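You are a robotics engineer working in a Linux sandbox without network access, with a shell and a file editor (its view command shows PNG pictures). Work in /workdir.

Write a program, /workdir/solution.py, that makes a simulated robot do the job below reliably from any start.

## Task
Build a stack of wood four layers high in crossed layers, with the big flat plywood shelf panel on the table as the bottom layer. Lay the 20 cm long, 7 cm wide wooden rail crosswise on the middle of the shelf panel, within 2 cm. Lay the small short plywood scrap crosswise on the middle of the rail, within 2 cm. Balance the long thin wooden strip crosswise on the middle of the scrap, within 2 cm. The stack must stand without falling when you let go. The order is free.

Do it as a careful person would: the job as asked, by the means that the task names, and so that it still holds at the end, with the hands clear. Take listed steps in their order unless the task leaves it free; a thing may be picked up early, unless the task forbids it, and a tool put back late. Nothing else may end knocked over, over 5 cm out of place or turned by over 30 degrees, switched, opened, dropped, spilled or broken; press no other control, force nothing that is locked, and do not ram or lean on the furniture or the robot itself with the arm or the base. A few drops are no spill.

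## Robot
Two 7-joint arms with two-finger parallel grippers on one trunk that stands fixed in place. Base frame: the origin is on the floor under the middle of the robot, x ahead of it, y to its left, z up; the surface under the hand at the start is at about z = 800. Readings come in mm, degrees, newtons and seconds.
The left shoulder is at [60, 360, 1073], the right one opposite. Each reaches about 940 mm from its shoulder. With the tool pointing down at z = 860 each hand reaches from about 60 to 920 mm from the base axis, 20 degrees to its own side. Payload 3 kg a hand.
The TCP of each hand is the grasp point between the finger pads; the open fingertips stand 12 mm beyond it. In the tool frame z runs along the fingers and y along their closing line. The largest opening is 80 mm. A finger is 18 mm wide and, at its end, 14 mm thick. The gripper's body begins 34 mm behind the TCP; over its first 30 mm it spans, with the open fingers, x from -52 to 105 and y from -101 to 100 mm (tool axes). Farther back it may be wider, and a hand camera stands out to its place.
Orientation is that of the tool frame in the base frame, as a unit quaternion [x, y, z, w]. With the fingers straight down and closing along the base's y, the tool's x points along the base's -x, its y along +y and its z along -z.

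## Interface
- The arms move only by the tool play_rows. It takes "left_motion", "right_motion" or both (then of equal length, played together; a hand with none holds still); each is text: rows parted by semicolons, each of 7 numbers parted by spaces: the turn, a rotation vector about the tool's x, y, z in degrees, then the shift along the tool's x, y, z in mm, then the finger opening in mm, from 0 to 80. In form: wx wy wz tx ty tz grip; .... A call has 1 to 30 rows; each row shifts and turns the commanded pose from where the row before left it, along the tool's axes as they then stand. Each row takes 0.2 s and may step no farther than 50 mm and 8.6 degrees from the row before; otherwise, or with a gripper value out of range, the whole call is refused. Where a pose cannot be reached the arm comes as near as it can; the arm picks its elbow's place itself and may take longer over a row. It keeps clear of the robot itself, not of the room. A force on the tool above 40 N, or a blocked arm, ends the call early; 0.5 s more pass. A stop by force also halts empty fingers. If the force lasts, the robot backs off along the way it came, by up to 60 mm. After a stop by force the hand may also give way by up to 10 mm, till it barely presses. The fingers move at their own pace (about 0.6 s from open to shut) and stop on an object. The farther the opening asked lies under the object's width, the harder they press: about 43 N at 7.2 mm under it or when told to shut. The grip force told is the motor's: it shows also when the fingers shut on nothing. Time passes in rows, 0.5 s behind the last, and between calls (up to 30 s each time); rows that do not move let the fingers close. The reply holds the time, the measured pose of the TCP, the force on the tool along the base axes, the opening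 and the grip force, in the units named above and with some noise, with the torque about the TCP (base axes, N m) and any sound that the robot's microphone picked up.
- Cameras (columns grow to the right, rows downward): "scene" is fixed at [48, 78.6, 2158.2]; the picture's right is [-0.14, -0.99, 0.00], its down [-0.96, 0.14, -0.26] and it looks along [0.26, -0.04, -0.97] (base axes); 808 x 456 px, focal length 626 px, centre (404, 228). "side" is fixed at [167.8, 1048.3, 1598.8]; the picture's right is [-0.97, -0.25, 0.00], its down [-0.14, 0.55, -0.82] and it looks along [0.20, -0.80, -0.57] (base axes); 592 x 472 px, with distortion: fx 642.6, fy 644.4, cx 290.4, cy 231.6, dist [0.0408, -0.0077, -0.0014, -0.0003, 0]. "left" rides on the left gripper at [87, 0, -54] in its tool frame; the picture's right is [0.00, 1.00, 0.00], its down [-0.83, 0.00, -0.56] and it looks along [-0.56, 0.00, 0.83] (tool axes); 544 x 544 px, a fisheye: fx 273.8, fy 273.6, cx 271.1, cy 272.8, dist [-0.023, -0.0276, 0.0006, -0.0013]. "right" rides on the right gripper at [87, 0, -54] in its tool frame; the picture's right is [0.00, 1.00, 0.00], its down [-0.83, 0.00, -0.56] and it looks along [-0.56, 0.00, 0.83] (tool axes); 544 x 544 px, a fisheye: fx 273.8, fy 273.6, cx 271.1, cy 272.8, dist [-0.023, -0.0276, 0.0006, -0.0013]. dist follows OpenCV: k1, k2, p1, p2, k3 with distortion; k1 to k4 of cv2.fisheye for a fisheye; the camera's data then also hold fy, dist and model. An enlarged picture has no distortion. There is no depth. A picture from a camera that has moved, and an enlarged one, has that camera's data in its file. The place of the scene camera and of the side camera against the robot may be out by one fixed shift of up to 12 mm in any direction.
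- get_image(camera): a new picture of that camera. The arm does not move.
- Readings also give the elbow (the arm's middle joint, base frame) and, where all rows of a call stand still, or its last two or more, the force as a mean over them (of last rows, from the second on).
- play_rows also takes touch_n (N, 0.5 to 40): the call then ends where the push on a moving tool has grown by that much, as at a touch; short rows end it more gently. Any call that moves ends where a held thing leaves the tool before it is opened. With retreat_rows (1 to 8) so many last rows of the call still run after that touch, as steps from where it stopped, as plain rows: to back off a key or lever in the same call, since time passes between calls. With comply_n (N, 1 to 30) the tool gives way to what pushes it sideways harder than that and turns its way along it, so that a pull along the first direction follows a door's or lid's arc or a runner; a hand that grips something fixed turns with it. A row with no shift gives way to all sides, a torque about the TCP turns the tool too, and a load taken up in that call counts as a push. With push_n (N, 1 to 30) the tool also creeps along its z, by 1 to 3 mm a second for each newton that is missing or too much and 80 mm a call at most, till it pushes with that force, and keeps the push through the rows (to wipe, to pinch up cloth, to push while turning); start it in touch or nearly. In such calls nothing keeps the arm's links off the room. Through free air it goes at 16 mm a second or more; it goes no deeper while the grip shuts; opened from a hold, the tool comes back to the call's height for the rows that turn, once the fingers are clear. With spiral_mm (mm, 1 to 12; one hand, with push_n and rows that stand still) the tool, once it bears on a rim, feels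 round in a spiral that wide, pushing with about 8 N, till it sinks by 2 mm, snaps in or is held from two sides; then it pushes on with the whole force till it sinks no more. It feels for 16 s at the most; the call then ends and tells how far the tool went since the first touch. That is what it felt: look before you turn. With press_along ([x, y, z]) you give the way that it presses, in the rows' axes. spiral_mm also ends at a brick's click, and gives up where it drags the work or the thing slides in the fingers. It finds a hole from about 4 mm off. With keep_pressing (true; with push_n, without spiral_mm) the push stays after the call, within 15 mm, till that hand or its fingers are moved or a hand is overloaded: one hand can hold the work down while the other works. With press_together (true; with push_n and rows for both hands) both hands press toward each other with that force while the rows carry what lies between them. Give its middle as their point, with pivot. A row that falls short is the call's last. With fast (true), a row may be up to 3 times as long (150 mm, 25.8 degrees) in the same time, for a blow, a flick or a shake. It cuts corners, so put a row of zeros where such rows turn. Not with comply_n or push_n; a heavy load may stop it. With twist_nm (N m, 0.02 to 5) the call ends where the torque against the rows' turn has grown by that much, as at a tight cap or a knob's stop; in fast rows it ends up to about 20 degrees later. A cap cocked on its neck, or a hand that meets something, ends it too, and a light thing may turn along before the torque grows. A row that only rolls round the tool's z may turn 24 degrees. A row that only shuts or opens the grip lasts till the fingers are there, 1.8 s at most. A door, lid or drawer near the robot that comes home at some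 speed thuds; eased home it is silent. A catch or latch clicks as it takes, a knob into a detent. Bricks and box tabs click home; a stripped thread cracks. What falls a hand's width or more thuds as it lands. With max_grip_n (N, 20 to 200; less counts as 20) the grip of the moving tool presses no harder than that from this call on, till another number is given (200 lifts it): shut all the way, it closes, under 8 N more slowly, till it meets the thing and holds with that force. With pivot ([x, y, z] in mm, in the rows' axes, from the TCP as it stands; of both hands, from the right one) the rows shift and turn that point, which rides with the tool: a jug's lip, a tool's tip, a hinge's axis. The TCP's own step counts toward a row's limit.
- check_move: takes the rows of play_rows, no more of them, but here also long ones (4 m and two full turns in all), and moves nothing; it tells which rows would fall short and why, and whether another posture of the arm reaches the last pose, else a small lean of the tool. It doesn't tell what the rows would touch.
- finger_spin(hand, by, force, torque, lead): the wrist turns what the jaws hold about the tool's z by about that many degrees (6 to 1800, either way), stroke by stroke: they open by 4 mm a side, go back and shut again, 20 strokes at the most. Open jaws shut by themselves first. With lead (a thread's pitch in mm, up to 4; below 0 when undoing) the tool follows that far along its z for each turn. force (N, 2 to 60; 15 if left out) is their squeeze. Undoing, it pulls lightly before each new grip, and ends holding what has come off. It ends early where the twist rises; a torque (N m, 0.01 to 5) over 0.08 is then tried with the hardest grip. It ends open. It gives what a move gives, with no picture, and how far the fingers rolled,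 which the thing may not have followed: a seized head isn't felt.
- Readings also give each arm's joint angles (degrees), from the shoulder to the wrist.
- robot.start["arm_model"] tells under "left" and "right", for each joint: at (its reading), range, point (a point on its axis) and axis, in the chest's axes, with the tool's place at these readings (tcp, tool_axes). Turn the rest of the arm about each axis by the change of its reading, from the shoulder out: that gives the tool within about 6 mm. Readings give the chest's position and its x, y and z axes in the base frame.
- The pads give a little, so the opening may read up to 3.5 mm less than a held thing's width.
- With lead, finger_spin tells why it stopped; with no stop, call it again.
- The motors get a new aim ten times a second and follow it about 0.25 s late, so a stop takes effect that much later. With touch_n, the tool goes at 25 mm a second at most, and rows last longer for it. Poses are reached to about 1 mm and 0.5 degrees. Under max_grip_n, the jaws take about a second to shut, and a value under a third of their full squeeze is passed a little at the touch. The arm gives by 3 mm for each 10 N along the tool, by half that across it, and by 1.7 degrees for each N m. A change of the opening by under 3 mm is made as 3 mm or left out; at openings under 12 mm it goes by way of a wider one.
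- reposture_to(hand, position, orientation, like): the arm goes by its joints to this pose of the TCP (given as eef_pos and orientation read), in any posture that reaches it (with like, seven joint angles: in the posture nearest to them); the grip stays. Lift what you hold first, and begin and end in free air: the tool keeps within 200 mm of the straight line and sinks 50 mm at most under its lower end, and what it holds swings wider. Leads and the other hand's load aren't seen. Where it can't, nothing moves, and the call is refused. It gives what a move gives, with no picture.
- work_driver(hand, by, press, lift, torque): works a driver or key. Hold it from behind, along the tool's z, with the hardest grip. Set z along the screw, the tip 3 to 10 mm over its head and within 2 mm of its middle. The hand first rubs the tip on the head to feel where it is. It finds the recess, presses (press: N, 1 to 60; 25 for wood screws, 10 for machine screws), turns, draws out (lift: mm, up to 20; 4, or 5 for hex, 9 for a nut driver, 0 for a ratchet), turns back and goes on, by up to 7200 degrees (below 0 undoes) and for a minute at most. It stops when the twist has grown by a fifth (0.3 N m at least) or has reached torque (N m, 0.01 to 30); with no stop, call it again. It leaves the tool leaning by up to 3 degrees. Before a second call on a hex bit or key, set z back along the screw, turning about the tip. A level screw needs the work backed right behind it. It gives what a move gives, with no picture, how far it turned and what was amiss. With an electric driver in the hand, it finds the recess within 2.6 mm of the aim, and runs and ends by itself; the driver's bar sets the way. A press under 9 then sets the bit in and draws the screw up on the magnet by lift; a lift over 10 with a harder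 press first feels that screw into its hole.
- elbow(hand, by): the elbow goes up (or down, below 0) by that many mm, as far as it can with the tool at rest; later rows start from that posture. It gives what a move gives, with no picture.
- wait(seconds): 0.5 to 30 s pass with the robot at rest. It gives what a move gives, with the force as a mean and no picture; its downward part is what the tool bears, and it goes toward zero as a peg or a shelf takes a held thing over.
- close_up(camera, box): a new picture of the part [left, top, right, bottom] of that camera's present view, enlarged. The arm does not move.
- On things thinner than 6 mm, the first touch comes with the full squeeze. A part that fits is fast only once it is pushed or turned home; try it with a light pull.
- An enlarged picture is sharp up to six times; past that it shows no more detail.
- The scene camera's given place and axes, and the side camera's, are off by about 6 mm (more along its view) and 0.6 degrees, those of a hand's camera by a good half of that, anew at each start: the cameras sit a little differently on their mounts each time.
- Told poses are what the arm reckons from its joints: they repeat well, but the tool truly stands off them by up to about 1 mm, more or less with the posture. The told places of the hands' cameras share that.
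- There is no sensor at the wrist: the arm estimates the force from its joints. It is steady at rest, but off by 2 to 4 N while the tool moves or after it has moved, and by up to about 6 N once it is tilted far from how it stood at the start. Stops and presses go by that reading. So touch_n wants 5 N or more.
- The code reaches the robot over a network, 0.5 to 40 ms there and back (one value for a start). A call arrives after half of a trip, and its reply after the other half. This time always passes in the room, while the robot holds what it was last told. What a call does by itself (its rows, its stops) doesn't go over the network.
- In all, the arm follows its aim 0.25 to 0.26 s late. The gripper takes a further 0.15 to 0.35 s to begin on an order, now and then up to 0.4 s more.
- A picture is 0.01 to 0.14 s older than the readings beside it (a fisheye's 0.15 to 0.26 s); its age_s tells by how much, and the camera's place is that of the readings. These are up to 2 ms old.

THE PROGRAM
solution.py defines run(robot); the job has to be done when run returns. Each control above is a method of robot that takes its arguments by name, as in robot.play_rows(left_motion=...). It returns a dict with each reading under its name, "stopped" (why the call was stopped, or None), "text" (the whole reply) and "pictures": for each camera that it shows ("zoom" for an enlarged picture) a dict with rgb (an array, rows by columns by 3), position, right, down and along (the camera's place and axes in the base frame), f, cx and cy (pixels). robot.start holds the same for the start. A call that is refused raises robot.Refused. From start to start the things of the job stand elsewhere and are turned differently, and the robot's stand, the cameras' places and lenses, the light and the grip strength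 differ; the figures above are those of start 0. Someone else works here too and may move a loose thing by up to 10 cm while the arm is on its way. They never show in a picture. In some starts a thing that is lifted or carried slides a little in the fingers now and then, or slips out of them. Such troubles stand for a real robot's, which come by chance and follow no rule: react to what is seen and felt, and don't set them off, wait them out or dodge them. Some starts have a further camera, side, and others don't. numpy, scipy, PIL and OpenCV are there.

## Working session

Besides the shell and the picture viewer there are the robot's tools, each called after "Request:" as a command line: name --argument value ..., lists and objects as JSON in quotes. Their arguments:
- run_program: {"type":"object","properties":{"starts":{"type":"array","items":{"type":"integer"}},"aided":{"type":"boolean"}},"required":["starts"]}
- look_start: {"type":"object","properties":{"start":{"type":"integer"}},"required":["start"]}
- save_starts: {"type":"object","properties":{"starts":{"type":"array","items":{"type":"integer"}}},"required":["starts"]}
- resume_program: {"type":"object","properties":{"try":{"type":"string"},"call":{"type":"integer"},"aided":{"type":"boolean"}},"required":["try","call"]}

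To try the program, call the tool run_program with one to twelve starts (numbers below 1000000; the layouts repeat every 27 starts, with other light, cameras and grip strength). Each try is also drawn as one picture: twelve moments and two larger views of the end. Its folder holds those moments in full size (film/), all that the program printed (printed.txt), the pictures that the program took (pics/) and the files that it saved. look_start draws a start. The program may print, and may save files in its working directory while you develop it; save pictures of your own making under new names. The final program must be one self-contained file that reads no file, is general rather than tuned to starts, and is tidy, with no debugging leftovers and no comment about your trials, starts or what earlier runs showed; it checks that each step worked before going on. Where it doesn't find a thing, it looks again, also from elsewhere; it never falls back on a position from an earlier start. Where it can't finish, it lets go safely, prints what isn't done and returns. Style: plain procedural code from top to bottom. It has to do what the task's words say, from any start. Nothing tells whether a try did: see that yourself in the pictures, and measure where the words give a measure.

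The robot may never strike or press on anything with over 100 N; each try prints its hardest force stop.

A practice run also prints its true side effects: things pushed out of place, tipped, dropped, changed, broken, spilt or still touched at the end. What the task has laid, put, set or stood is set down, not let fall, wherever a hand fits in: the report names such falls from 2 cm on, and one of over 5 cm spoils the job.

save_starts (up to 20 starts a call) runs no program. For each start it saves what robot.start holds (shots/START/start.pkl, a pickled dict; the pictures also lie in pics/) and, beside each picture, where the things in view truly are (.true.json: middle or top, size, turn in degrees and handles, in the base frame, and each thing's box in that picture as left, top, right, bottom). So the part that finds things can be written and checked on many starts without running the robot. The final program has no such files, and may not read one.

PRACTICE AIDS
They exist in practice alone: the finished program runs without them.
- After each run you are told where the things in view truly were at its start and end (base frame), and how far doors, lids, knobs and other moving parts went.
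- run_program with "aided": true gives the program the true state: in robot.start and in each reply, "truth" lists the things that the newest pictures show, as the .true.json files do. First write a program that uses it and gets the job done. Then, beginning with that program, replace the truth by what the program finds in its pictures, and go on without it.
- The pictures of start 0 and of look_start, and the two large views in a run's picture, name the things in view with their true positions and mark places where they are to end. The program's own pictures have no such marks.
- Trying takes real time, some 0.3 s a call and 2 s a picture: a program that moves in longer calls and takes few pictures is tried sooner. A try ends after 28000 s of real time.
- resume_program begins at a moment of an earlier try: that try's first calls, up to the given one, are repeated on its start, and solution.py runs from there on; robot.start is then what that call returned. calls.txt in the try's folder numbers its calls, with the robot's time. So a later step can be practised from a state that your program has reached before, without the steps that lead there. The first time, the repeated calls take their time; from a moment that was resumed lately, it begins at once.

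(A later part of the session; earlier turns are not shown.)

Request:
run_program --starts '[204,205,206,207,208,209,211,213,215]'

```text
start 204: the program ran to its end; ended at 208 s after 113 calls; force stops 0; side effects: none; picture: runs/037_start204/film.png
truly, at the start (base frame, mm): fir rail middle [618.0, 167.0, 809.0], turned -180.0 degrees; plywood shelf panel middle [660.0, -170.0, 809.0], turned 90.0 degrees; plywood scrap middle [865.0, 356.0, 809.0], turned -180.0 degrees; fir trim strip middle [658.0, 304.0, 806.0], turned -180.0 degrees; beige brad nailer trigger middle [850.0, 32.0, 960.0], slid to -0.0 (shut 0.0, open 7.0); brad nailer middle [856.0, 60.0, 966.0], turned 78.0 degrees; pack two left latch middle [806.0, 18.0, 824.0], turned to -0.0 degrees (shut 0.0, open 8.0); battery pack middle [845.0, 9.0, 821.0], turned 78.0 degrees; pack two right latch middle [884.0, 1.0, 824.0], turned to -0.0 degrees (shut 0.0, open 8.0); beige brad nailer safety tip middle [882.0, 183.0, 1058.0], slid to -0.0 (shut 0.0, open 7.0); tape measure middle [815.0, 166.0, 833.0], turned 160.0 degrees
truly, at the end (base frame, mm): fir rail middle [660.0, -169.0, 827.0], turned -180.0 degrees; plywood shelf panel middle [660.0, -170.0, 809.0], turned 90.0 degrees; plywood scrap middle [660.0, -170.0, 845.0], turned 90.0 degrees; fir trim strip middle [660.0, -170.0, 860.0], turned 180.0 degrees; beige brad nailer trigger middle [850.0, 32.0, 960.0], slid to -0.0 (shut 0.0, open 7.0); brad nailer middle [856.0, 60.0, 966.0], turned 78.0 degrees; pack two left latch middle [806.0, 18.0, 824.0], turned to -0.0 degrees (shut 0.0, open 8.0); battery pack middle [845.0, 9.0, 821.0], turned 78.0 degrees; pack two right latch middle [884.0, 1.0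, 824.0], turned to -0.0 degrees (shut 0.0, open 8.0); beige brad nailer depth dial middle [897.0, 149.0, 1068.0], turned to 90.0 degrees (shut 0.0, open 180.0); beige impact driver square bit middle [977.0, 42.0, 1008.0], turned to 0.0 degrees (shut 0.0, open 360.0); glue bottle middle [945.0, -55.0, 817.0], turned -12.0 degrees; beige brad nailer safety tip middle [882.0, 183.0, 1058.0], slid to -0.0 (shut 0.0, open 7.0); tape measure middle [815.0, 166.0, 833.0], turned 160.0 degrees; beige impact driver direction switch middle [1033.0, -61.0, 971.0], slid to 4.0 (shut -4.0, open 4.0); glue bottle cap middle [959.0, 11.0, 817.0], turned -12.0 degrees
truly, parts that move: beige brad nailer trigger slides from 0 (shut) to 7 (open) mm: -0 at the start, -0 to -0 on the way, -0 at the end; pack two left latch turns from 0 (shut) to 8 (open) degrees: -0 at the start, -0 to -0 on the way, -0 at the end; pack two right latch turns from 0 (shut) to 8 (open) degrees: -0 at the start, -0 to -0 on the way, -0 at the end; beige brad nailer safety tip slides from 0 (shut) to 7 (open) mm: -0 at the start, -0 to -0 on the way, -0 at the end; beige brad nailer depth dial turns from 0 (shut) to 180 (open) degrees: 90 at the start, 90 to 90 on the way, 90 at the end; screw carton lid turns from 0 (shut) to 175 (open) degrees: 147.1 at the start, 147.1 to 147.1 on the way, 147.1 at the end; screw carton first flap turns from 0 (shut) to 170 (open) degrees: 55 at the start, 55 to 55 on the way, 55 at the end; screw carton second flap turns from 0 (shut) to 170 (open) degrees: 36 at the start, 36 to 36 on the way, 36 at the end
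The stack stands.

start 205: the program ran to its end; ended at 310 s after 187 calls; force stops 0; side effects: none; picture: runs/037_start205/film.png
truly, at the start (base frame, mm): fir rail middle [440.0, 334.0, 809.0], turned -180.0 degrees; plywood shelf panel middle [410.0, -170.0, 809.0], turned 90.0 degrees; plywood scrap middle [638.0, 337.0, 809.0], turned 180.0 degrees; fir trim strip middle [489.0, 226.0, 806.0], turned 180.0 degrees; brad nailer middle [606.0, 59.0, 966.0], turned 78.0 degrees; beige brad nailer trigger middle [600.0, 31.0, 960.0], slid to -0.0 (shut 0.0, open 7.0); beige brad nailer depth dial middle [647.0, 149.0, 1068.0], turned to 90.0 degrees (shut 0.0, open 180.0); pack two left latch middle [556.0, 17.0, 824.0], turned to -0.0 degrees (shut 0.0, open 8.0); beige brad nailer safety tip middle [632.0, 182.0, 1058.0], slid to -0.0 (shut 0.0, open 7.0); battery pack middle [595.0, 9.0, 821.0], turned 78.0 degrees; beige impact driver square bit middle [727.0, 42.0, 1008.0], turned to 0.0 degrees (shut 0.0, open 360.0); screw carton lid middle [706.0, 217.0, 1035.0], turned to 147.1 degrees (shut 0.0, open 175.0); tape measure middle [565.0, 165.0, 833.0], turned 160.0 degrees; glue bottle middle [695.0, -56.0, 817.0], turned -12.0 degrees; beige impact driver trigger middle [785.0, -57.0, 949.0], slid to -0.0 (shut 0.0, open 7.0); glue bottle cap middle [709.0, 10.0, 817.0], turned -12.0 degrees
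truly, at the end (base frame, mm): fir rail middle [408.0, -170.0, 827.0], turned -180.0 degrees; plywood shelf panel middle [410.0, -170.0, 809.0], turned 90.0 degrees; plywood scrap middle [408.0, -171.0, 845.0], turned 90.0 degrees; fir trim strip middle [409.0, -171.0, 860.0], turned 180.0 degrees; beige brad nailer trigger middle [600.0, 31.0, 960.0], slid to -0.0 (shut 0.0, open 7.0); brad nailer middle [606.0, 59.0, 966.0], turned 78.0 degrees; pack two left latch middle [556.0, 17.0, 824.0], turned to -0.0 degrees (shut 0.0, open 8.0); battery pack middle [595.0, 9.0, 821.0], turned 78.0 degrees; beige brad nailer depth dial middle [647.0, 149.0, 1068.0], turned to 90.0 degrees (shut 0.0, open 180.0); beige impact driver square bit middle [727.0, 42.0, 1008.0], turned to 0.0 degrees (shut 0.0, open 360.0); glue bottle middle [695.0, -56.0, 817.0], turned -12.0 degrees; beige brad nailer safety tip middle [632.0, 182.0, 1058.0], slid to -0.0 (shut 0.0, open 7.0); tape measure middle [565.0, 165.0, 833.0], turned 160.0 degrees; glue bottle cap middle [709.0, 10.0, 817.0], turned -12.0 degrees; beige impact driver trigger middle [785.0, -57.0, 949.0], slid to -0.0 (shut 0.0, open 7.0); impact driver middle [788.0, -61.0, 942.0], turned 120.0 degrees
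truly, parts that move: beige brad nailer trigger slides from 0 (shut) to 7 (open) mm: -0 at the start, -0 to -0 on the way, -0 at the end; beige brad nailer depth dial turns from 0 (shut) to 180 (open) degrees: 90 at the start, 90 to 90 on the way, 90 at the end; pack two left latch turns from 0 (shut) to 8 (open) degrees: -0 at the start, -0 to -0 on the way, -0 at the end; beige brad nailer safety tip slides from 0 (shut) to 7 (open) mm: -0 at the start, -0 to -0 on the way, -0 at the end; beige impact driver square bit turns from 0 (shut) to 360 (open) degrees: 0 at the start, 0 to 0 on the way, 0 at the end; screw carton lid turns from 0 (shut) to 175 (open) degrees: 147.1 at the start, 147.1 to 147.1 on the way, 147.1 at the end; beige impact driver trigger slides from 0 (shut) to 7 (open) mm: -0 at the start, -0 to -0 on the way, -0 at the end; screw carton second flap turns from 0 (shut) to 170 (open) degrees: 36 at the start, 36 to 36 on the way, 36 at the end
The stack stands.

start 206: the program ran to its end; ended at 233 s after 133 calls; force stops 0; side effects: none; picture: runs/037_start206/film.png
truly, at the start (base frame, mm): fir rail middle [311.0, 138.0, 809.0], turned -180.0 degrees; plywood shelf panel middle [360.0, -170.0, 809.0], turned 90.0 degrees; plywood scrap middle [571.0, 265.0, 809.0], turned 180.0 degrees; fir trim strip middle [416.0, 356.0, 806.0], turned 180.0 degrees; brad nailer middle [556.0, 59.0, 966.0], turned 78.0 degrees; beige brad nailer trigger middle [550.0, 31.0, 960.0], slid to -0.0 (shut 0.0, open 7.0); beige brad nailer depth dial middle [597.0, 149.0, 1068.0], turned to 90.0 degrees (shut 0.0, open 180.0); beige brad nailer safety tip middle [582.0, 182.0, 1058.0], slid to -0.0 (shut 0.0, open 7.0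); pack two left latch middle [506.0, 17.0, 824.0], turned to -0.0 degrees (shut 0.0, open 8.0); screw carton lid middle [656.0, 217.0, 1035.0], turned to 147.1 degrees (shut 0.0, open 175.0); battery pack middle [545.0, 9.0, 821.0], turned 78.0 degrees; beige impact driver square bit middle [677.0, 42.0, 1008.0], turned to 0.0 degrees (shut 0.0, open 360.0); tape measure middle [515.0, 165.0, 833.0], turned 160.0 degrees; screw carton second flap middle [749.0, 243.0, 1023.0], turned to 36.0 degrees (shut 0.0, open 170.0); glue bottle middle [645.0, -56.0, 817.0], turned -12.0 degrees; glue bottle cap middle [659.0, 10.0, 817.0], turned -12.0 degrees
truly, at the end (base frame, mm): fir rail middle [360.0, -168.0, 827.0], turned 180.0 degrees; plywood shelf panel middle [360.0, -170.0, 809.0], turned 90.0 degrees; plywood scrap middle [361.0, -169.0, 845.0], turned 90.0 degrees; fir trim strip middle [360.0, -169.0, 860.0], turned -180.0 degrees; beige brad nailer trigger middle [550.0, 31.0, 960.0], slid to -0.0 (shut 0.0, open 7.0); brad nailer middle [556.0, 59.0, 966.0], turned 78.0 degrees; pack two left latch middle [506.0, 17.0, 824.0], turned to -0.0 degrees (shut 0.0, open 8.0); battery pack middle [545.0, 9.0, 821.0], turned 78.0 degrees; beige brad nailer depth dial middle [597.0, 149.0, 1068.0], turned to 90.0 degrees (shut 0.0, open 180.0); beige impact driver square bit middle [677.0, 42.0, 1008.0], turned to 0.0 degrees (shut 0.0, open 360.0); glue bottle middle [645.0, -56.0, 817.0], turned -12.0 degrees; beige brad nailer safety tip middle [582.0, 182.0, 1058.0], slid to -0.0 (shut 0.0, open 7.0); tape measure middle [515.0, 165.0, 833.0], turned 160.0 degrees; beige impact driver direction switch middle [733.0, -61.0, 971.0], slid to 4.0 (shut -4.0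, open 4.0); glue bottle cap middle [659.0, 10.0, 817.0], turned -12.0 degrees; beige impact driver trigger middle [735.0, -57.0, 949.0], slid to -0.0 (shut 0.0, open 7.0)
truly, parts that move: beige brad nailer trigger slides from 0 (shut) to 7 (open) mm: -0 at the start, -0 to -0 on the way, -0 at the end; beige brad nailer depth dial turns from 0 (shut) to 180 (open) degrees: 90 at the start, 90 to 90 on the way, 90 at the end; beige brad nailer safety tip slides from 0 (shut) to 7 (open) mm: -0 at the start, -0 to -0 on the way, -0 at the end; pack two left latch turns from 0 (shut) to 8 (open) degrees: -0 at the start, -0 to -0 on the way, -0 at the end; screw carton lid turns from 0 (shut) to 175 (open) degrees: 147.1 at the start, 147.1 to 147.1 on the way, 147.1 at the end; beige impact driver square bit turns from 0 (shut) to 360 (open) degrees: 0 at the start, 0 to 0 on the way, 0 at the end; screw carton second flap turns from 0 (shut) to 170 (open) degrees: 36 at the start, 36 to 36 on the way, 36 at the end; beige impact driver trigger slides from 0 (shut) to 7 (open) mm: -0 at the start, -0 to -0 on the way, -0 at the end
The stack stands.

start 207: the program ran to its end; ended at 232 s after 143 calls; force stops 0; side effects: none; picture: runs/037_start207/film.png
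truly, at the start (base frame, mm): fir rail middle [357.0, 123.0, 809.0], turned -180.0 degrees; plywood shelf panel middle [360.0, -170.0, 809.0], turned 90.0 degrees; plywood scrap middle [441.0, 369.0, 809.0], turned 180.0 degrees; fir trim strip middle [408.0, 243.0, 806.0], turned 180.0 degrees; brad nailer middle [556.0, 59.0, 966.0], turned 78.0 degrees; beige brad nailer trigger middle [550.0, 31.0, 960.0], slid to -0.0 (shut 0.0, open 7.0); pack two left latch middle [506.0, 17.0, 824.0], turned to -0.0 degrees (shut 0.0, open 8.0); battery pack middle [545.0, 9.0, 821.0], turned 78.0 degrees; beige brad nailer depth dial middle [597.0, 149.0, 1068.0], turned to 90.0 degrees (shut 0.0, open 180.0); beige brad nailer safety tip middle [582.0, 182.0, 1058.0], slid to -0.0 (shut 0.0, open 7.0); beige impact driver square bit middle [677.0, 42.0, 1008.0], turned to 0.0 degrees (shut 0.0, open 360.0); tape measure middle [515.0, 165.0, 833.0], turned 160.0 degrees; screw carton lid middle [656.0, 217.0, 1035.0], turned to 147.1 degrees (shut 0.0, open 175.0); glue bottle middle [645.0, -56.0, 817.0], turned -12.0 degrees; glue bottle cap middle [659.0, 10.0, 817.0], turned -12.0 degrees; impact driver middle [738.0, -61.0, 942.0], turned 120.0 degrees
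truly, at the end (base frame, mm): fir rail middle [360.0, -169.0, 827.0], turned 180.0 degrees; plywood shelf panel middle [360.0, -170.0, 809.0], turned 90.0 degrees; plywood scrap middle [361.0, -168.0, 845.0], turned 90.0 degrees; fir trim strip middle [361.0, -168.0, 860.0], turned 179.0 degrees; beige brad nailer trigger middle [550.0, 31.0, 960.0], slid to -0.0 (shut 0.0, open 7.0); brad nailer middle [556.0, 59.0, 966.0], turned 78.0 degrees; pack two left latch middle [506.0, 17.0, 824.0], turned to -0.0 degrees (shut 0.0, open 8.0); battery pack middle [545.0, 9.0, 821.0], turned 78.0 degrees; beige brad nailer depth dial middle [597.0, 149.0, 1068.0], turned to 90.0 degrees (shut 0.0, open 180.0); beige impact driver square bit middle [677.0, 42.0, 1008.0], turned to 0.0 degrees (shut 0.0, open 360.0); beige brad nailer safety tip middle [582.0, 182.0, 1058.0], slid to -0.0 (shut 0.0, open 7.0); glue bottle middle [645.0, -56.0, 817.0], turned -12.0 degrees; tape measure middle [515.0, 165.0, 833.0], turned 160.0 degrees; beige impact driver direction switch middle [733.0, -61.0, 971.0], slid to 4.0 (shut -4.0, open 4.0); glue bottle cap middle [659.0, 10.0, 817.0], turned -12.0 degrees; beige impact driver trigger middle [735.0, -57.0, 949.0], slid to -0.0 (shut 0.0, open 7.0)
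truly, parts that move: beige brad nailer trigger slides from 0 (shut) to 7 (open) mm: -0 at the start, -0 to -0 on the way, -0 at the end; pack two left latch turns from 0 (shut) to 8 (open) degrees: -0 at the start, -0 to -0 on the way, -0 at the end; beige brad nailer depth dial turns from 0 (shut) to 180 (open) degrees: 90 at the start, 90 to 90 on the way, 90 at the end; beige brad nailer safety tip slides from 0 (shut) to 7 (open) mm: -0 at the start, -0 to -0 on the way, -0 at the end; beige impact driver square bit turns from 0 (shut) to 360 (open) degrees: 0 at the start, 0 to 0 on the way, 0 at the end; screw carton lid turns from 0 (shut) to 175 (open) degrees: 147.1 at the start, 147.1 to 147.1 on the way, 147.1 at the end; screw carton second flap turns from 0 (shut) to 170 (open) degrees: 36 at the start, 36 to 36 on the way, 36 at the end; screw carton first flap turns from 0 (shut) to 170 (open) degrees: 55 at the start, 55 to 55 on the way, 55 at the end
The stack stands.

start 208: the program ran to its end; ended at 197 s after 114 calls; force stops 0; side effects: none; picture: runs/037_start208/film.png
truly, at the start (base frame, mm): fir rail middle [410.0, 140.0, 809.0], turned -180.0 degrees; plywood shelf panel middle [410.0, -170.0, 809.0], turned 90.0 degrees; plywood scrap middle [502.0, 275.0, 809.0], turned -180.0 degrees; fir trim strip middle [365.0, 223.0, 806.0], turned -180.0 degrees; brad nailer middle [606.0, 60.0, 966.0], turned 78.0 degrees; beige impact driver direction switch middle [783.0, -61.0, 971.0], slid to 4.0 (shut -4.0, open 4.0); beige brad nailer trigger middle [600.0, 32.0, 960.0], slid to -0.0 (shut 0.0, open 7.0); impact driver middle [788.0, -61.0, 942.0], turned 121.0 degrees; beige impact driver square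 bit middle [727.0, 42.0, 1008.0], turned to 0.0 degrees (shut 0.0, open 360.0); beige impact driver trigger middle [786.0, -56.0, 949.0], slid to -0.0 (shut 0.0, open 7.0); glue bottle middle [695.0, -55.0, 817.0], turned -12.0 degrees; beige brad nailer depth dial middle [647.0, 149.0, 1068.0], turned to 90.0 degrees (shut 0.0, open 180.0); pack one left latch middle [760.0, -91.0, 824.0], turned to -0.0 degrees (shut 0.0, open 8.0); battery pack middle [595.0, 9.0, 821.0], turned 78.0 degrees; beige brad nailer safety tip middle [632.0, 182.0, 1058.0], slid to -0.0 (shut 0.0, open 7.0); pack two left latch middle [556.0, 17.0, 824.0], turned to -0.0 degrees (shut 0.0, open 8.0)
truly, at the end (base frame, mm): fir rail middle [409.0, -167.0, 827.0], turned -180.0 degrees; plywood shelf panel middle [410.0, -170.0, 809.0], turned 90.0 degrees; plywood scrap middle [410.0, -169.0, 845.0], turned 90.0 degrees; fir trim strip middle [409.0, -168.0, 860.0], turned 180.0 degrees; beige brad nailer trigger middle [600.0, 32.0, 960.0], slid to -0.0 (shut 0.0, open 7.0); brad nailer middle [606.0, 60.0, 966.0], turned 78.0 degrees; pack two left latch middle [556.0, 17.0, 824.0], turned to -0.0 degrees (shut 0.0, open 8.0); battery pack middle [595.0, 9.0, 821.0], turned 78.0 degrees; beige brad nailer depth dial middle [647.0, 149.0, 1068.0], turned to 90.0 degrees (shut 0.0, open 180.0); beige impact driver square bit middle [727.0, 42.0, 1008.0], turned to 0.0 degrees (shut 0.0, open 360.0); glue bottle middle [695.0, -55.0, 817.0], turned -12.0 degrees; beige brad nailer safety tip middle [632.0, 182.0, 1058.0], slid to -0.0 (shut 0.0, open 7.0); tape measure middle [565.0, 165.0, 833.0], turned 160.0 degrees; beige impact driver direction switch middle [783.0, -61.0, 971.0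], slid to 4.0 (shut -4.0, open 4.0); glue bottle cap middle [709.0, 11.0, 817.0], turned -12.0 degrees; beige impact driver trigger middle [786.0, -56.0, 949.0], slid to -0.0 (shut 0.0, open 7.0)
truly, parts that move: beige impact driver direction switch slides from -4 (shut) to 4 (open) mm: 4 at the start, 4 to 4 on the way, 4 at the end; beige brad nailer trigger slides from 0 (shut) to 7 (open) mm: -0 at the start, -0 to -0 on the way, -0 at the end; beige impact driver square bit turns from 0 (shut) to 360 (open) degrees: 0 at the start, 0 to 0 on the way, 0 at the end; beige impact driver trigger slides from 0 (shut) to 7 (open) mm: -0 at the start, -0 to -0 on the way, -0 at the end; beige brad nailer depth dial turns from 0 (shut) to 180 (open) degrees: 90 at the start, 90 to 90 on the way, 90 at the end; pack one left latch turns from 0 (shut) to 8 (open) degrees: -0 at the start, -0 to -0 on the way, -0 at the end; beige brad nailer safety tip slides from 0 (shut) to 7 (open) mm: -0 at the start, -0 to -0 on the way, -0 at the end; pack two left latch turns from 0 (shut) to 8 (open) degrees: -0 at the start, -0 to -0 on the way, -0 at the end
The stack stands.

start 209: the program ran to its end; ended at 205 s after 123 calls; force stops 0; side effects: none; picture: runs/037_start209/film.png
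truly, at the start (base frame, mm): fir rail middle [351.0, 334.0, 809.0], turned 180.0 degrees; plywood shelf panel middle [410.0, -170.0, 809.0], turned 90.0 degrees; plywood scrap middle [426.0, 184.0, 809.0], turned 180.0 degrees; fir trim strip middle [409.0, 247.0, 806.0], turned 180.0 degrees; brad nailer middle [606.0, 59.0, 966.0], turned 78.0 degrees; beige brad nailer trigger middle [600.0, 31.0, 960.0], slid to -0.0 (shut 0.0, open 7.0); beige brad nailer safety tip middle [632.0, 182.0, 1058.0], slid to -0.0 (shut 0.0, open 7.0); screw carton lid middle [706.0, 217.0, 1035.0], turned to 147.1 degrees (shut 0.0, open 175.0); pack two left latch middle [556.0, 17.0, 824.0], turned to -0.0 degrees (shut 0.0, open 8.0); beige brad nailer depth dial middle [647.0, 149.0, 1068.0], turned to 90.0 degrees (shut 0.0, open 180.0); battery pack middle [595.0, 9.0, 821.0], turned 78.0 degrees; tape measure middle [565.0, 165.0, 833.0], turned 160.0 degrees; beige impact driver square bit middle [727.0, 42.0, 1008.0], turned to 0.0 degrees (shut 0.0, open 360.0); screw carton second flap middle [799.0, 243.0, 1023.0], turned to 36.0 degrees (shut 0.0, open 170.0); screw carton middle [788.0, 199.0, 903.0], turned 77.0 degrees; glue bottle middle [695.0, -56.0, 817.0], turned -12.0 degrees
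truly, at the end (base frame, mm): fir rail middle [410.0, -171.0, 827.0], turned -180.0 degrees; plywood shelf panel middle [410.0, -170.0, 809.0], turned 90.0 degrees; plywood scrap middle [411.0, -171.0, 845.0], turned 90.0 degrees; fir trim strip middle [410.0, -170.0, 860.0], turned -180.0 degrees; beige brad nailer trigger middle [600.0, 31.0, 960.0], slid to -0.0 (shut 0.0, open 7.0); brad nailer middle [606.0, 59.0, 966.0], turned 78.0 degrees; pack two left latch middle [556.0, 17.0, 824.0], turned to -0.0 degrees (shut 0.0, open 8.0); battery pack middle [595.0, 9.0, 821.0], turned 78.0 degrees; beige brad nailer depth dial middle [647.0, 149.0, 1068.0], turned to 90.0 degrees (shut 0.0, open 180.0); beige impact driver square bit middle [727.0, 42.0, 1008.0], turned to 0.0 degrees (shut 0.0, open 360.0); glue bottle middle [695.0, -56.0, 817.0], turned -12.0 degrees; beige brad nailer safety tip middle [632.0, 182.0, 1058.0], slid to -0.0 (shut 0.0, open 7.0); tape measure middle [565.0, 165.0, 833.0], turned 160.0 degrees; beige impact driver direction switch middle [783.0, -61.0, 971.0], slid to 4.0 (shut -4.0, open 4.0); glue bottle cap middle [709.0, 10.0, 817.0], turned -12.0 degrees; beige impact driver trigger middle [785.0, -57.0, 949.0], slid to -0.0 (shut 0.0, open 7.0)
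truly, parts that move: beige brad nailer trigger slides from 0 (shut) to 7 (open) mm: -0 at the start, -0 to -0 on the way, -0 at the end; beige brad nailer safety tip slides from 0 (shut) to 7 (open) mm: -0 at the start, -0 to -0 on the way, -0 at the end; screw carton lid turns from 0 (shut) to 175 (open) degrees: 147.1 at the start, 147.1 to 147.1 on the way, 147.1 at the end; pack two left latch turns from 0 (shut) to 8 (open) degrees: -0 at the start, -0 to -0 on the way, -0 at the end; beige brad nailer depth dial turns from 0 (shut) to 180 (open) degrees: 90 at the start, 90 to 90 on the way, 90 at the end; beige impact driver square bit turns from 0 (shut) to 360 (open) degrees: 0 at the start, 0 to 0 on the way, 0 at the end; screw carton second flap turns from 0 (shut) to 170 (open) degrees: 36 at the start, 36 to 36 on the way, 36 at the end; beige impact driver direction switch slides from -4 (shut) to 4 (open) mm: 4 at the start, 4 to 4 on the way, 4 at the end
The stack stands.

start 211: the program ran to its end; ended at 210 s after 129 calls; force stops 0; side effects: none; picture: runs/037_start211/film.png
truly, at the start (base frame, mm): fir rail middle [328.0, 157.0, 809.0], turned -180.0 degrees; plywood shelf panel middle [360.0, -170.0, 809.0], turned 90.0 degrees; plywood scrap middle [321.0, 347.0, 809.0], turned 180.0 degrees; fir trim strip middle [432.0, 284.0, 806.0], turned 180.0 degrees; brad nailer middle [556.0, 59.0, 966.0], turned 78.0 degrees; beige brad nailer trigger middle [550.0, 31.0, 960.0], slid to -0.0 (shut 0.0, open 7.0); beige brad nailer depth dial middle [597.0, 149.0, 1068.0], turned to 90.0 degrees (shut 0.0, open 180.0); beige impact driver square bit middle [677.0, 42.0, 1008.0], turned to 0.0 degrees (shut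 0.0, open 360.0); beige brad nailer safety tip middle [582.0, 182.0, 1058.0], slid to -0.0 (shut 0.0, open 7.0); pack two left latch middle [506.0, 17.0, 824.0], turned to -0.0 degrees (shut 0.0, open 8.0); battery pack middle [545.0, 9.0, 821.0], turned 78.0 degrees; pack two right latch middle [584.0, 1.0, 824.0], turned to -0.0 degrees (shut 0.0, open 8.0); beige impact driver direction switch middle [733.0, -61.0, 971.0], slid to 4.0 (shut -4.0, open 4.0); screw carton lid middle [656.0, 217.0, 1035.0], turned to 147.1 degrees (shut 0.0, open 175.0); beige impact driver trigger middle [735.0, -57.0, 949.0], slid to -0.0 (shut 0.0, open 7.0); impact driver middle [738.0, -61.0, 942.0], turned 120.0 degrees
truly, at the end (base frame, mm): fir rail middle [359.0, -169.0, 827.0], turned 180.0 degrees; plywood shelf panel middle [360.0, -170.0, 809.0], turned 90.0 degrees; plywood scrap middle [359.0, -169.0, 845.0], turned 90.0 degrees; fir trim strip middle [358.0, -169.0, 860.0], turned 180.0 degrees; beige brad nailer trigger middle [550.0, 31.0, 960.0], slid to -0.0 (shut 0.0, open 7.0); brad nailer middle [556.0, 59.0, 966.0], turned 78.0 degrees; pack two left latch middle [506.0, 17.0, 824.0], turned to -0.0 degrees (shut 0.0, open 8.0); battery pack middle [545.0, 9.0, 821.0], turned 78.0 degrees; pack two right latch middle [584.0, 1.0, 824.0], turned to -0.0 degrees (shut 0.0, open 8.0); beige brad nailer depth dial middle [597.0, 149.0, 1068.0], turned to 90.0 degrees (shut 0.0, open 180.0); beige impact driver square bit middle [677.0, 42.0, 1008.0], turned to 0.0 degrees (shut 0.0, open 360.0); glue bottle middle [645.0, -56.0, 817.0], turned -12.0 degrees; beige brad nailer safety tip middle [582.0, 182.0, 1058.0], slid to -0.0 (shut 0.0, open 7.0); tape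 measure middle [515.0, 165.0, 833.0], turned 160.0 degrees; beige impact driver direction switch middle [733.0, -61.0, 971.0], slid to 4.0 (shut -4.0, open 4.0); glue bottle cap middle [659.0, 10.0, 817.0], turned -12.0 degrees
truly, parts that move: beige brad nailer trigger slides from 0 (shut) to 7 (open) mm: -0 at the start, -0 to -0 on the way, -0 at the end; beige brad nailer depth dial turns from 0 (shut) to 180 (open) degrees: 90 at the start, 90 to 90 on the way, 90 at the end; beige impact driver square bit turns from 0 (shut) to 360 (open) degrees: 0 at the start, 0 to 0 on the way, 0 at the end; beige brad nailer safety tip slides from 0 (shut) to 7 (open) mm: -0 at the start, -0 to -0 on the way, -0 at the end; pack two left latch turns from 0 (shut) to 8 (open) degrees: -0 at the start, -0 to -0 on the way, -0 at the end; pack two right latch turns from 0 (shut) to 8 (open) degrees: -0 at the start, -0 to -0 on the way, -0 at the end; beige impact driver direction switch slides from -4 (shut) to 4 (open) mm: 4 at the start, 4 to 4 on the way, 4 at the end; screw carton lid turns from 0 (shut) to 175 (open) degrees: 147.1 at the start, 147.1 to 147.1 on the way, 147.1 at the end
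The stack stands.

start 213: the program ran to its end; ended at 211 s after 128 calls; force stops 0; side effects: none; picture: runs/037_start213/film.png
truly, at the start (base frame, mm): fir rail middle [329.0, 167.0, 809.0], turned -180.0 degrees; plywood shelf panel middle [360.0, -170.0, 809.0], turned 90.0 degrees; plywood scrap middle [455.0, 235.0, 809.0], turned 180.0 degrees; fir trim strip middle [462.0, 365.0, 806.0], turned 180.0 degrees; beige brad nailer trigger middle [550.0, 31.0, 960.0], slid to -0.0 (shut 0.0, open 7.0); brad nailer middle [556.0, 59.0, 966.0], turned 78.0 degrees; pack two left latch middle [506.0, 17.0, 824.0], turned to -0.0 degrees (shut 0.0, open 8.0); battery pack middle [545.0, 9.0, 821.0], turned 78.0 degrees; pack two right latch middle [584.0, 1.0, 824.0], turned to -0.0 degrees (shut 0.0, open 8.0); beige brad nailer depth dial middle [597.0, 149.0, 1068.0], turned to 90.0 degrees (shut 0.0, open 180.0); beige brad nailer safety tip middle [582.0, 182.0, 1058.0], slid to -0.0 (shut 0.0, open 7.0); tape measure middle [515.0, 165.0, 833.0], turned 160.0 degrees; beige impact driver square bit middle [677.0, 42.0, 1008.0], turned to 0.0 degrees (shut 0.0, open 360.0); glue bottle middle [645.0, -56.0, 817.0], turned -12.0 degrees; screw carton lid middle [656.0, 217.0, 1035.0], turned to 147.1 degrees (shut 0.0, open 175.0); glue bottle cap middle [659.0, 10.0, 817.0], turned -12.0 degrees
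truly, at the end (base frame, mm): fir rail middle [359.0, -168.0, 827.0], turned 180.0 degrees; plywood shelf panel middle [360.0, -170.0, 809.0], turned 90.0 degrees; plywood scrap middle [358.0, -168.0, 845.0], turned 89.0 degrees; fir trim strip middle [357.0, -167.0, 860.0], turned 180.0 degrees; beige brad nailer trigger middle [550.0, 31.0, 960.0], slid to -0.0 (shut 0.0, open 7.0); brad nailer middle [556.0, 59.0, 966.0], turned 78.0 degrees; pack two left latch middle [506.0, 17.0, 824.0], turned to -0.0 degrees (shut 0.0, open 8.0); battery pack middle [545.0, 9.0, 821.0], turned 78.0 degrees; pack two right latch middle [584.0, 1.0, 824.0], turned to -0.0 degrees (shut 0.0, open 8.0); beige brad nailer depth dial middle [597.0, 149.0, 1068.0], turned to 90.0 degrees (shut 0.0, open 180.0); beige impact driver square bit middle [677.0, 42.0, 1008.0], turned to 0.0 degrees (shut 0.0, open 360.0); beige brad nailer safety tip middle [582.0, 182.0, 1058.0], slid to -0.0 (shut 0.0, open 7.0); glue bottle middle [645.0, -56.0, 817.0], turned -12.0 degrees; tape measure middle [515.0, 165.0, 833.0], turned 160.0 degrees; beige impact driver direction switch middle [733.0, -61.0, 971.0], slid to 4.0 (shut -4.0, open 4.0); glue bottle cap middle [659.0, 10.0, 817.0], turned -12.0 degrees
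truly, parts that move: beige brad nailer trigger slides from 0 (shut) to 7 (open) mm: -0 at the start, -0 to -0 on the way, -0 at the end; pack two left latch turns from 0 (shut) to 8 (open) degrees: -0 at the start, -0 to -0 on the way, -0 at the end; pack two right latch turns from 0 (shut) to 8 (open) degrees: -0 at the start, -0 to -0 on the way, -0 at the end; beige brad nailer depth dial turns from 0 (shut) to 180 (open) degrees: 90 at the start, 90 to 90 on the way, 90 at the end; beige brad nailer safety tip slides from 0 (shut) to 7 (open) mm: -0 at the start, -0 to -0 on the way, -0 at the end; beige impact driver square bit turns from 0 (shut) to 360 (open) degrees: 0 at the start, 0 to 0 on the way, 0 at the end; screw carton lid turns from 0 (shut) to 175 (open) degrees: 147.1 at the start, 147.1 to 147.1 on the way, 147.1 at the end; beige impact driver direction switch slides from -4 (shut) to 4 (open) mm: 4 at the start, 4 to 4 on the way, 4 at the end
The stack stands.

start 215: the program ran to its end; ended at 321 s after 195 calls; force stops 0; side effects: none; picture: runs/037_start215/film.png
truly, at the start (base frame, mm): fir rail middle [332.0, 202.0, 809.0], turned -180.0 degrees; plywood shelf panel middle [333.0, -171.0, 809.0], turned 94.0 degrees; plywood scrap middle [425.0, 366.0, 809.0], turned -180.0 degrees; fir trim strip middle [437.0, 290.0, 806.0], turned -180.0 degrees; beige brad nailer trigger middle [550.0, 32.0, 960.0], slid to -0.0 (shut 0.0, open 7.0); brad nailer middle [556.0, 60.0, 966.0], turned 78.0 degrees; pack two left latch middle [506.0, 17.0, 824.0], turned to -0.0 degrees (shut 0.0, open 8.0); battery pack middle [545.0, 9.0, 821.0], turned 78.0 degrees; beige impact driver square bit middle [677.0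, 42.0, 1008.0], turned to 0.0 degrees (shut 0.0, open 360.0); beige impact driver direction switch middle [733.0, -61.0, 971.0], slid to 4.0 (shut -4.0, open 4.0); glue bottle middle [645.0, -55.0, 817.0], turned -12.0 degrees; beige impact driver trigger middle [736.0, -56.0, 949.0], slid to -0.0 (shut 0.0, open 7.0); impact driver middle [738.0, -61.0, 942.0], turned 121.0 degrees; beige brad nailer safety tip middle [582.0, 182.0, 1058.0], slid to -0.0 (shut 0.0, open 7.0); glue bottle cap middle [659.0, 11.0, 817.0], turned -12.0 degrees; pack one left latch middle [710.0, -91.0, 824.0], turned to -0.0 degrees (shut 0.0, open 8.0)
truly, at the end (base frame, mm): fir rail middle [332.0, -170.0, 827.0], turned -175.0 degrees; plywood shelf panel middle [333.0, -171.0, 809.0], turned 94.0 degrees; plywood scrap middle [332.0, -169.0, 845.0], turned 94.0 degrees; fir trim strip middle [330.0, -169.0, 860.0], turned -175.0 degrees; beige brad nailer trigger middle [550.0, 32.0, 960.0], slid to -0.0 (shut 0.0, open 7.0); brad nailer middle [556.0, 60.0, 966.0], turned 78.0 degrees; pack two left latch middle [506.0, 17.0, 824.0], turned to -0.0 degrees (shut 0.0, open 8.0); battery pack middle [545.0, 9.0, 821.0], turned 78.0 degrees; beige impact driver square bit middle [677.0, 42.0, 1008.0], turned to 0.0 degrees (shut 0.0, open 360.0); beige brad nailer safety tip middle [582.0, 182.0, 1058.0], slid to -0.0 (shut 0.0, open 7.0); tape measure middle [515.0, 165.0, 833.0], turned 160.0 degrees; glue bottle middle [645.0, -55.0, 817.0], turned -12.0 degrees; glue bottle cap middle [659.0, 11.0, 817.0], turned -12.0 degrees; beige impact driver direction switch middle [733.0, -61.0, 971.0], slid to 4.0 (shut -4.0, open 4.0); beige impact driver trigger middle [736.0,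 -56.0, 949.0], slid to -0.0 (shut 0.0, open 7.0); impact driver middle [738.0, -61.0, 942.0], turned 121.0 degrees
truly, parts that move: beige brad nailer trigger slides from 0 (shut) to 7 (open) mm: -0 at the start, -0 to -0 on the way, -0 at the end; pack two left latch turns from 0 (shut) to 8 (open) degrees: -0 at the start, -0 to -0 on the way, -0 at the end; beige impact driver square bit turns from 0 (shut) to 360 (open) degrees: 0 at the start, 0 to 0 on the way, 0 at the end; beige impact driver direction switch slides from -4 (shut) to 4 (open) mm: 4 at the start, 4 to 4 on the way, 4 at the end; beige impact driver trigger slides from 0 (shut) to 7 (open) mm: -0 at the start, -0 to -0 on the way, -0 at the end; beige brad nailer safety tip slides from 0 (shut) to 7 (open) mm: -0 at the start, -0 to -0 on the way, -0 at the end; pack one left latch turns from 0 (shut) to 8 (open) degrees: -0 at the start, -0 to -0 on the way, -0 at the end; screw carton lid turns from 0 (shut) to 175 (open) degrees: 147.1 at the start, 147.1 to 147.1 on the way, 147.1 at the end
The stack stands.
```

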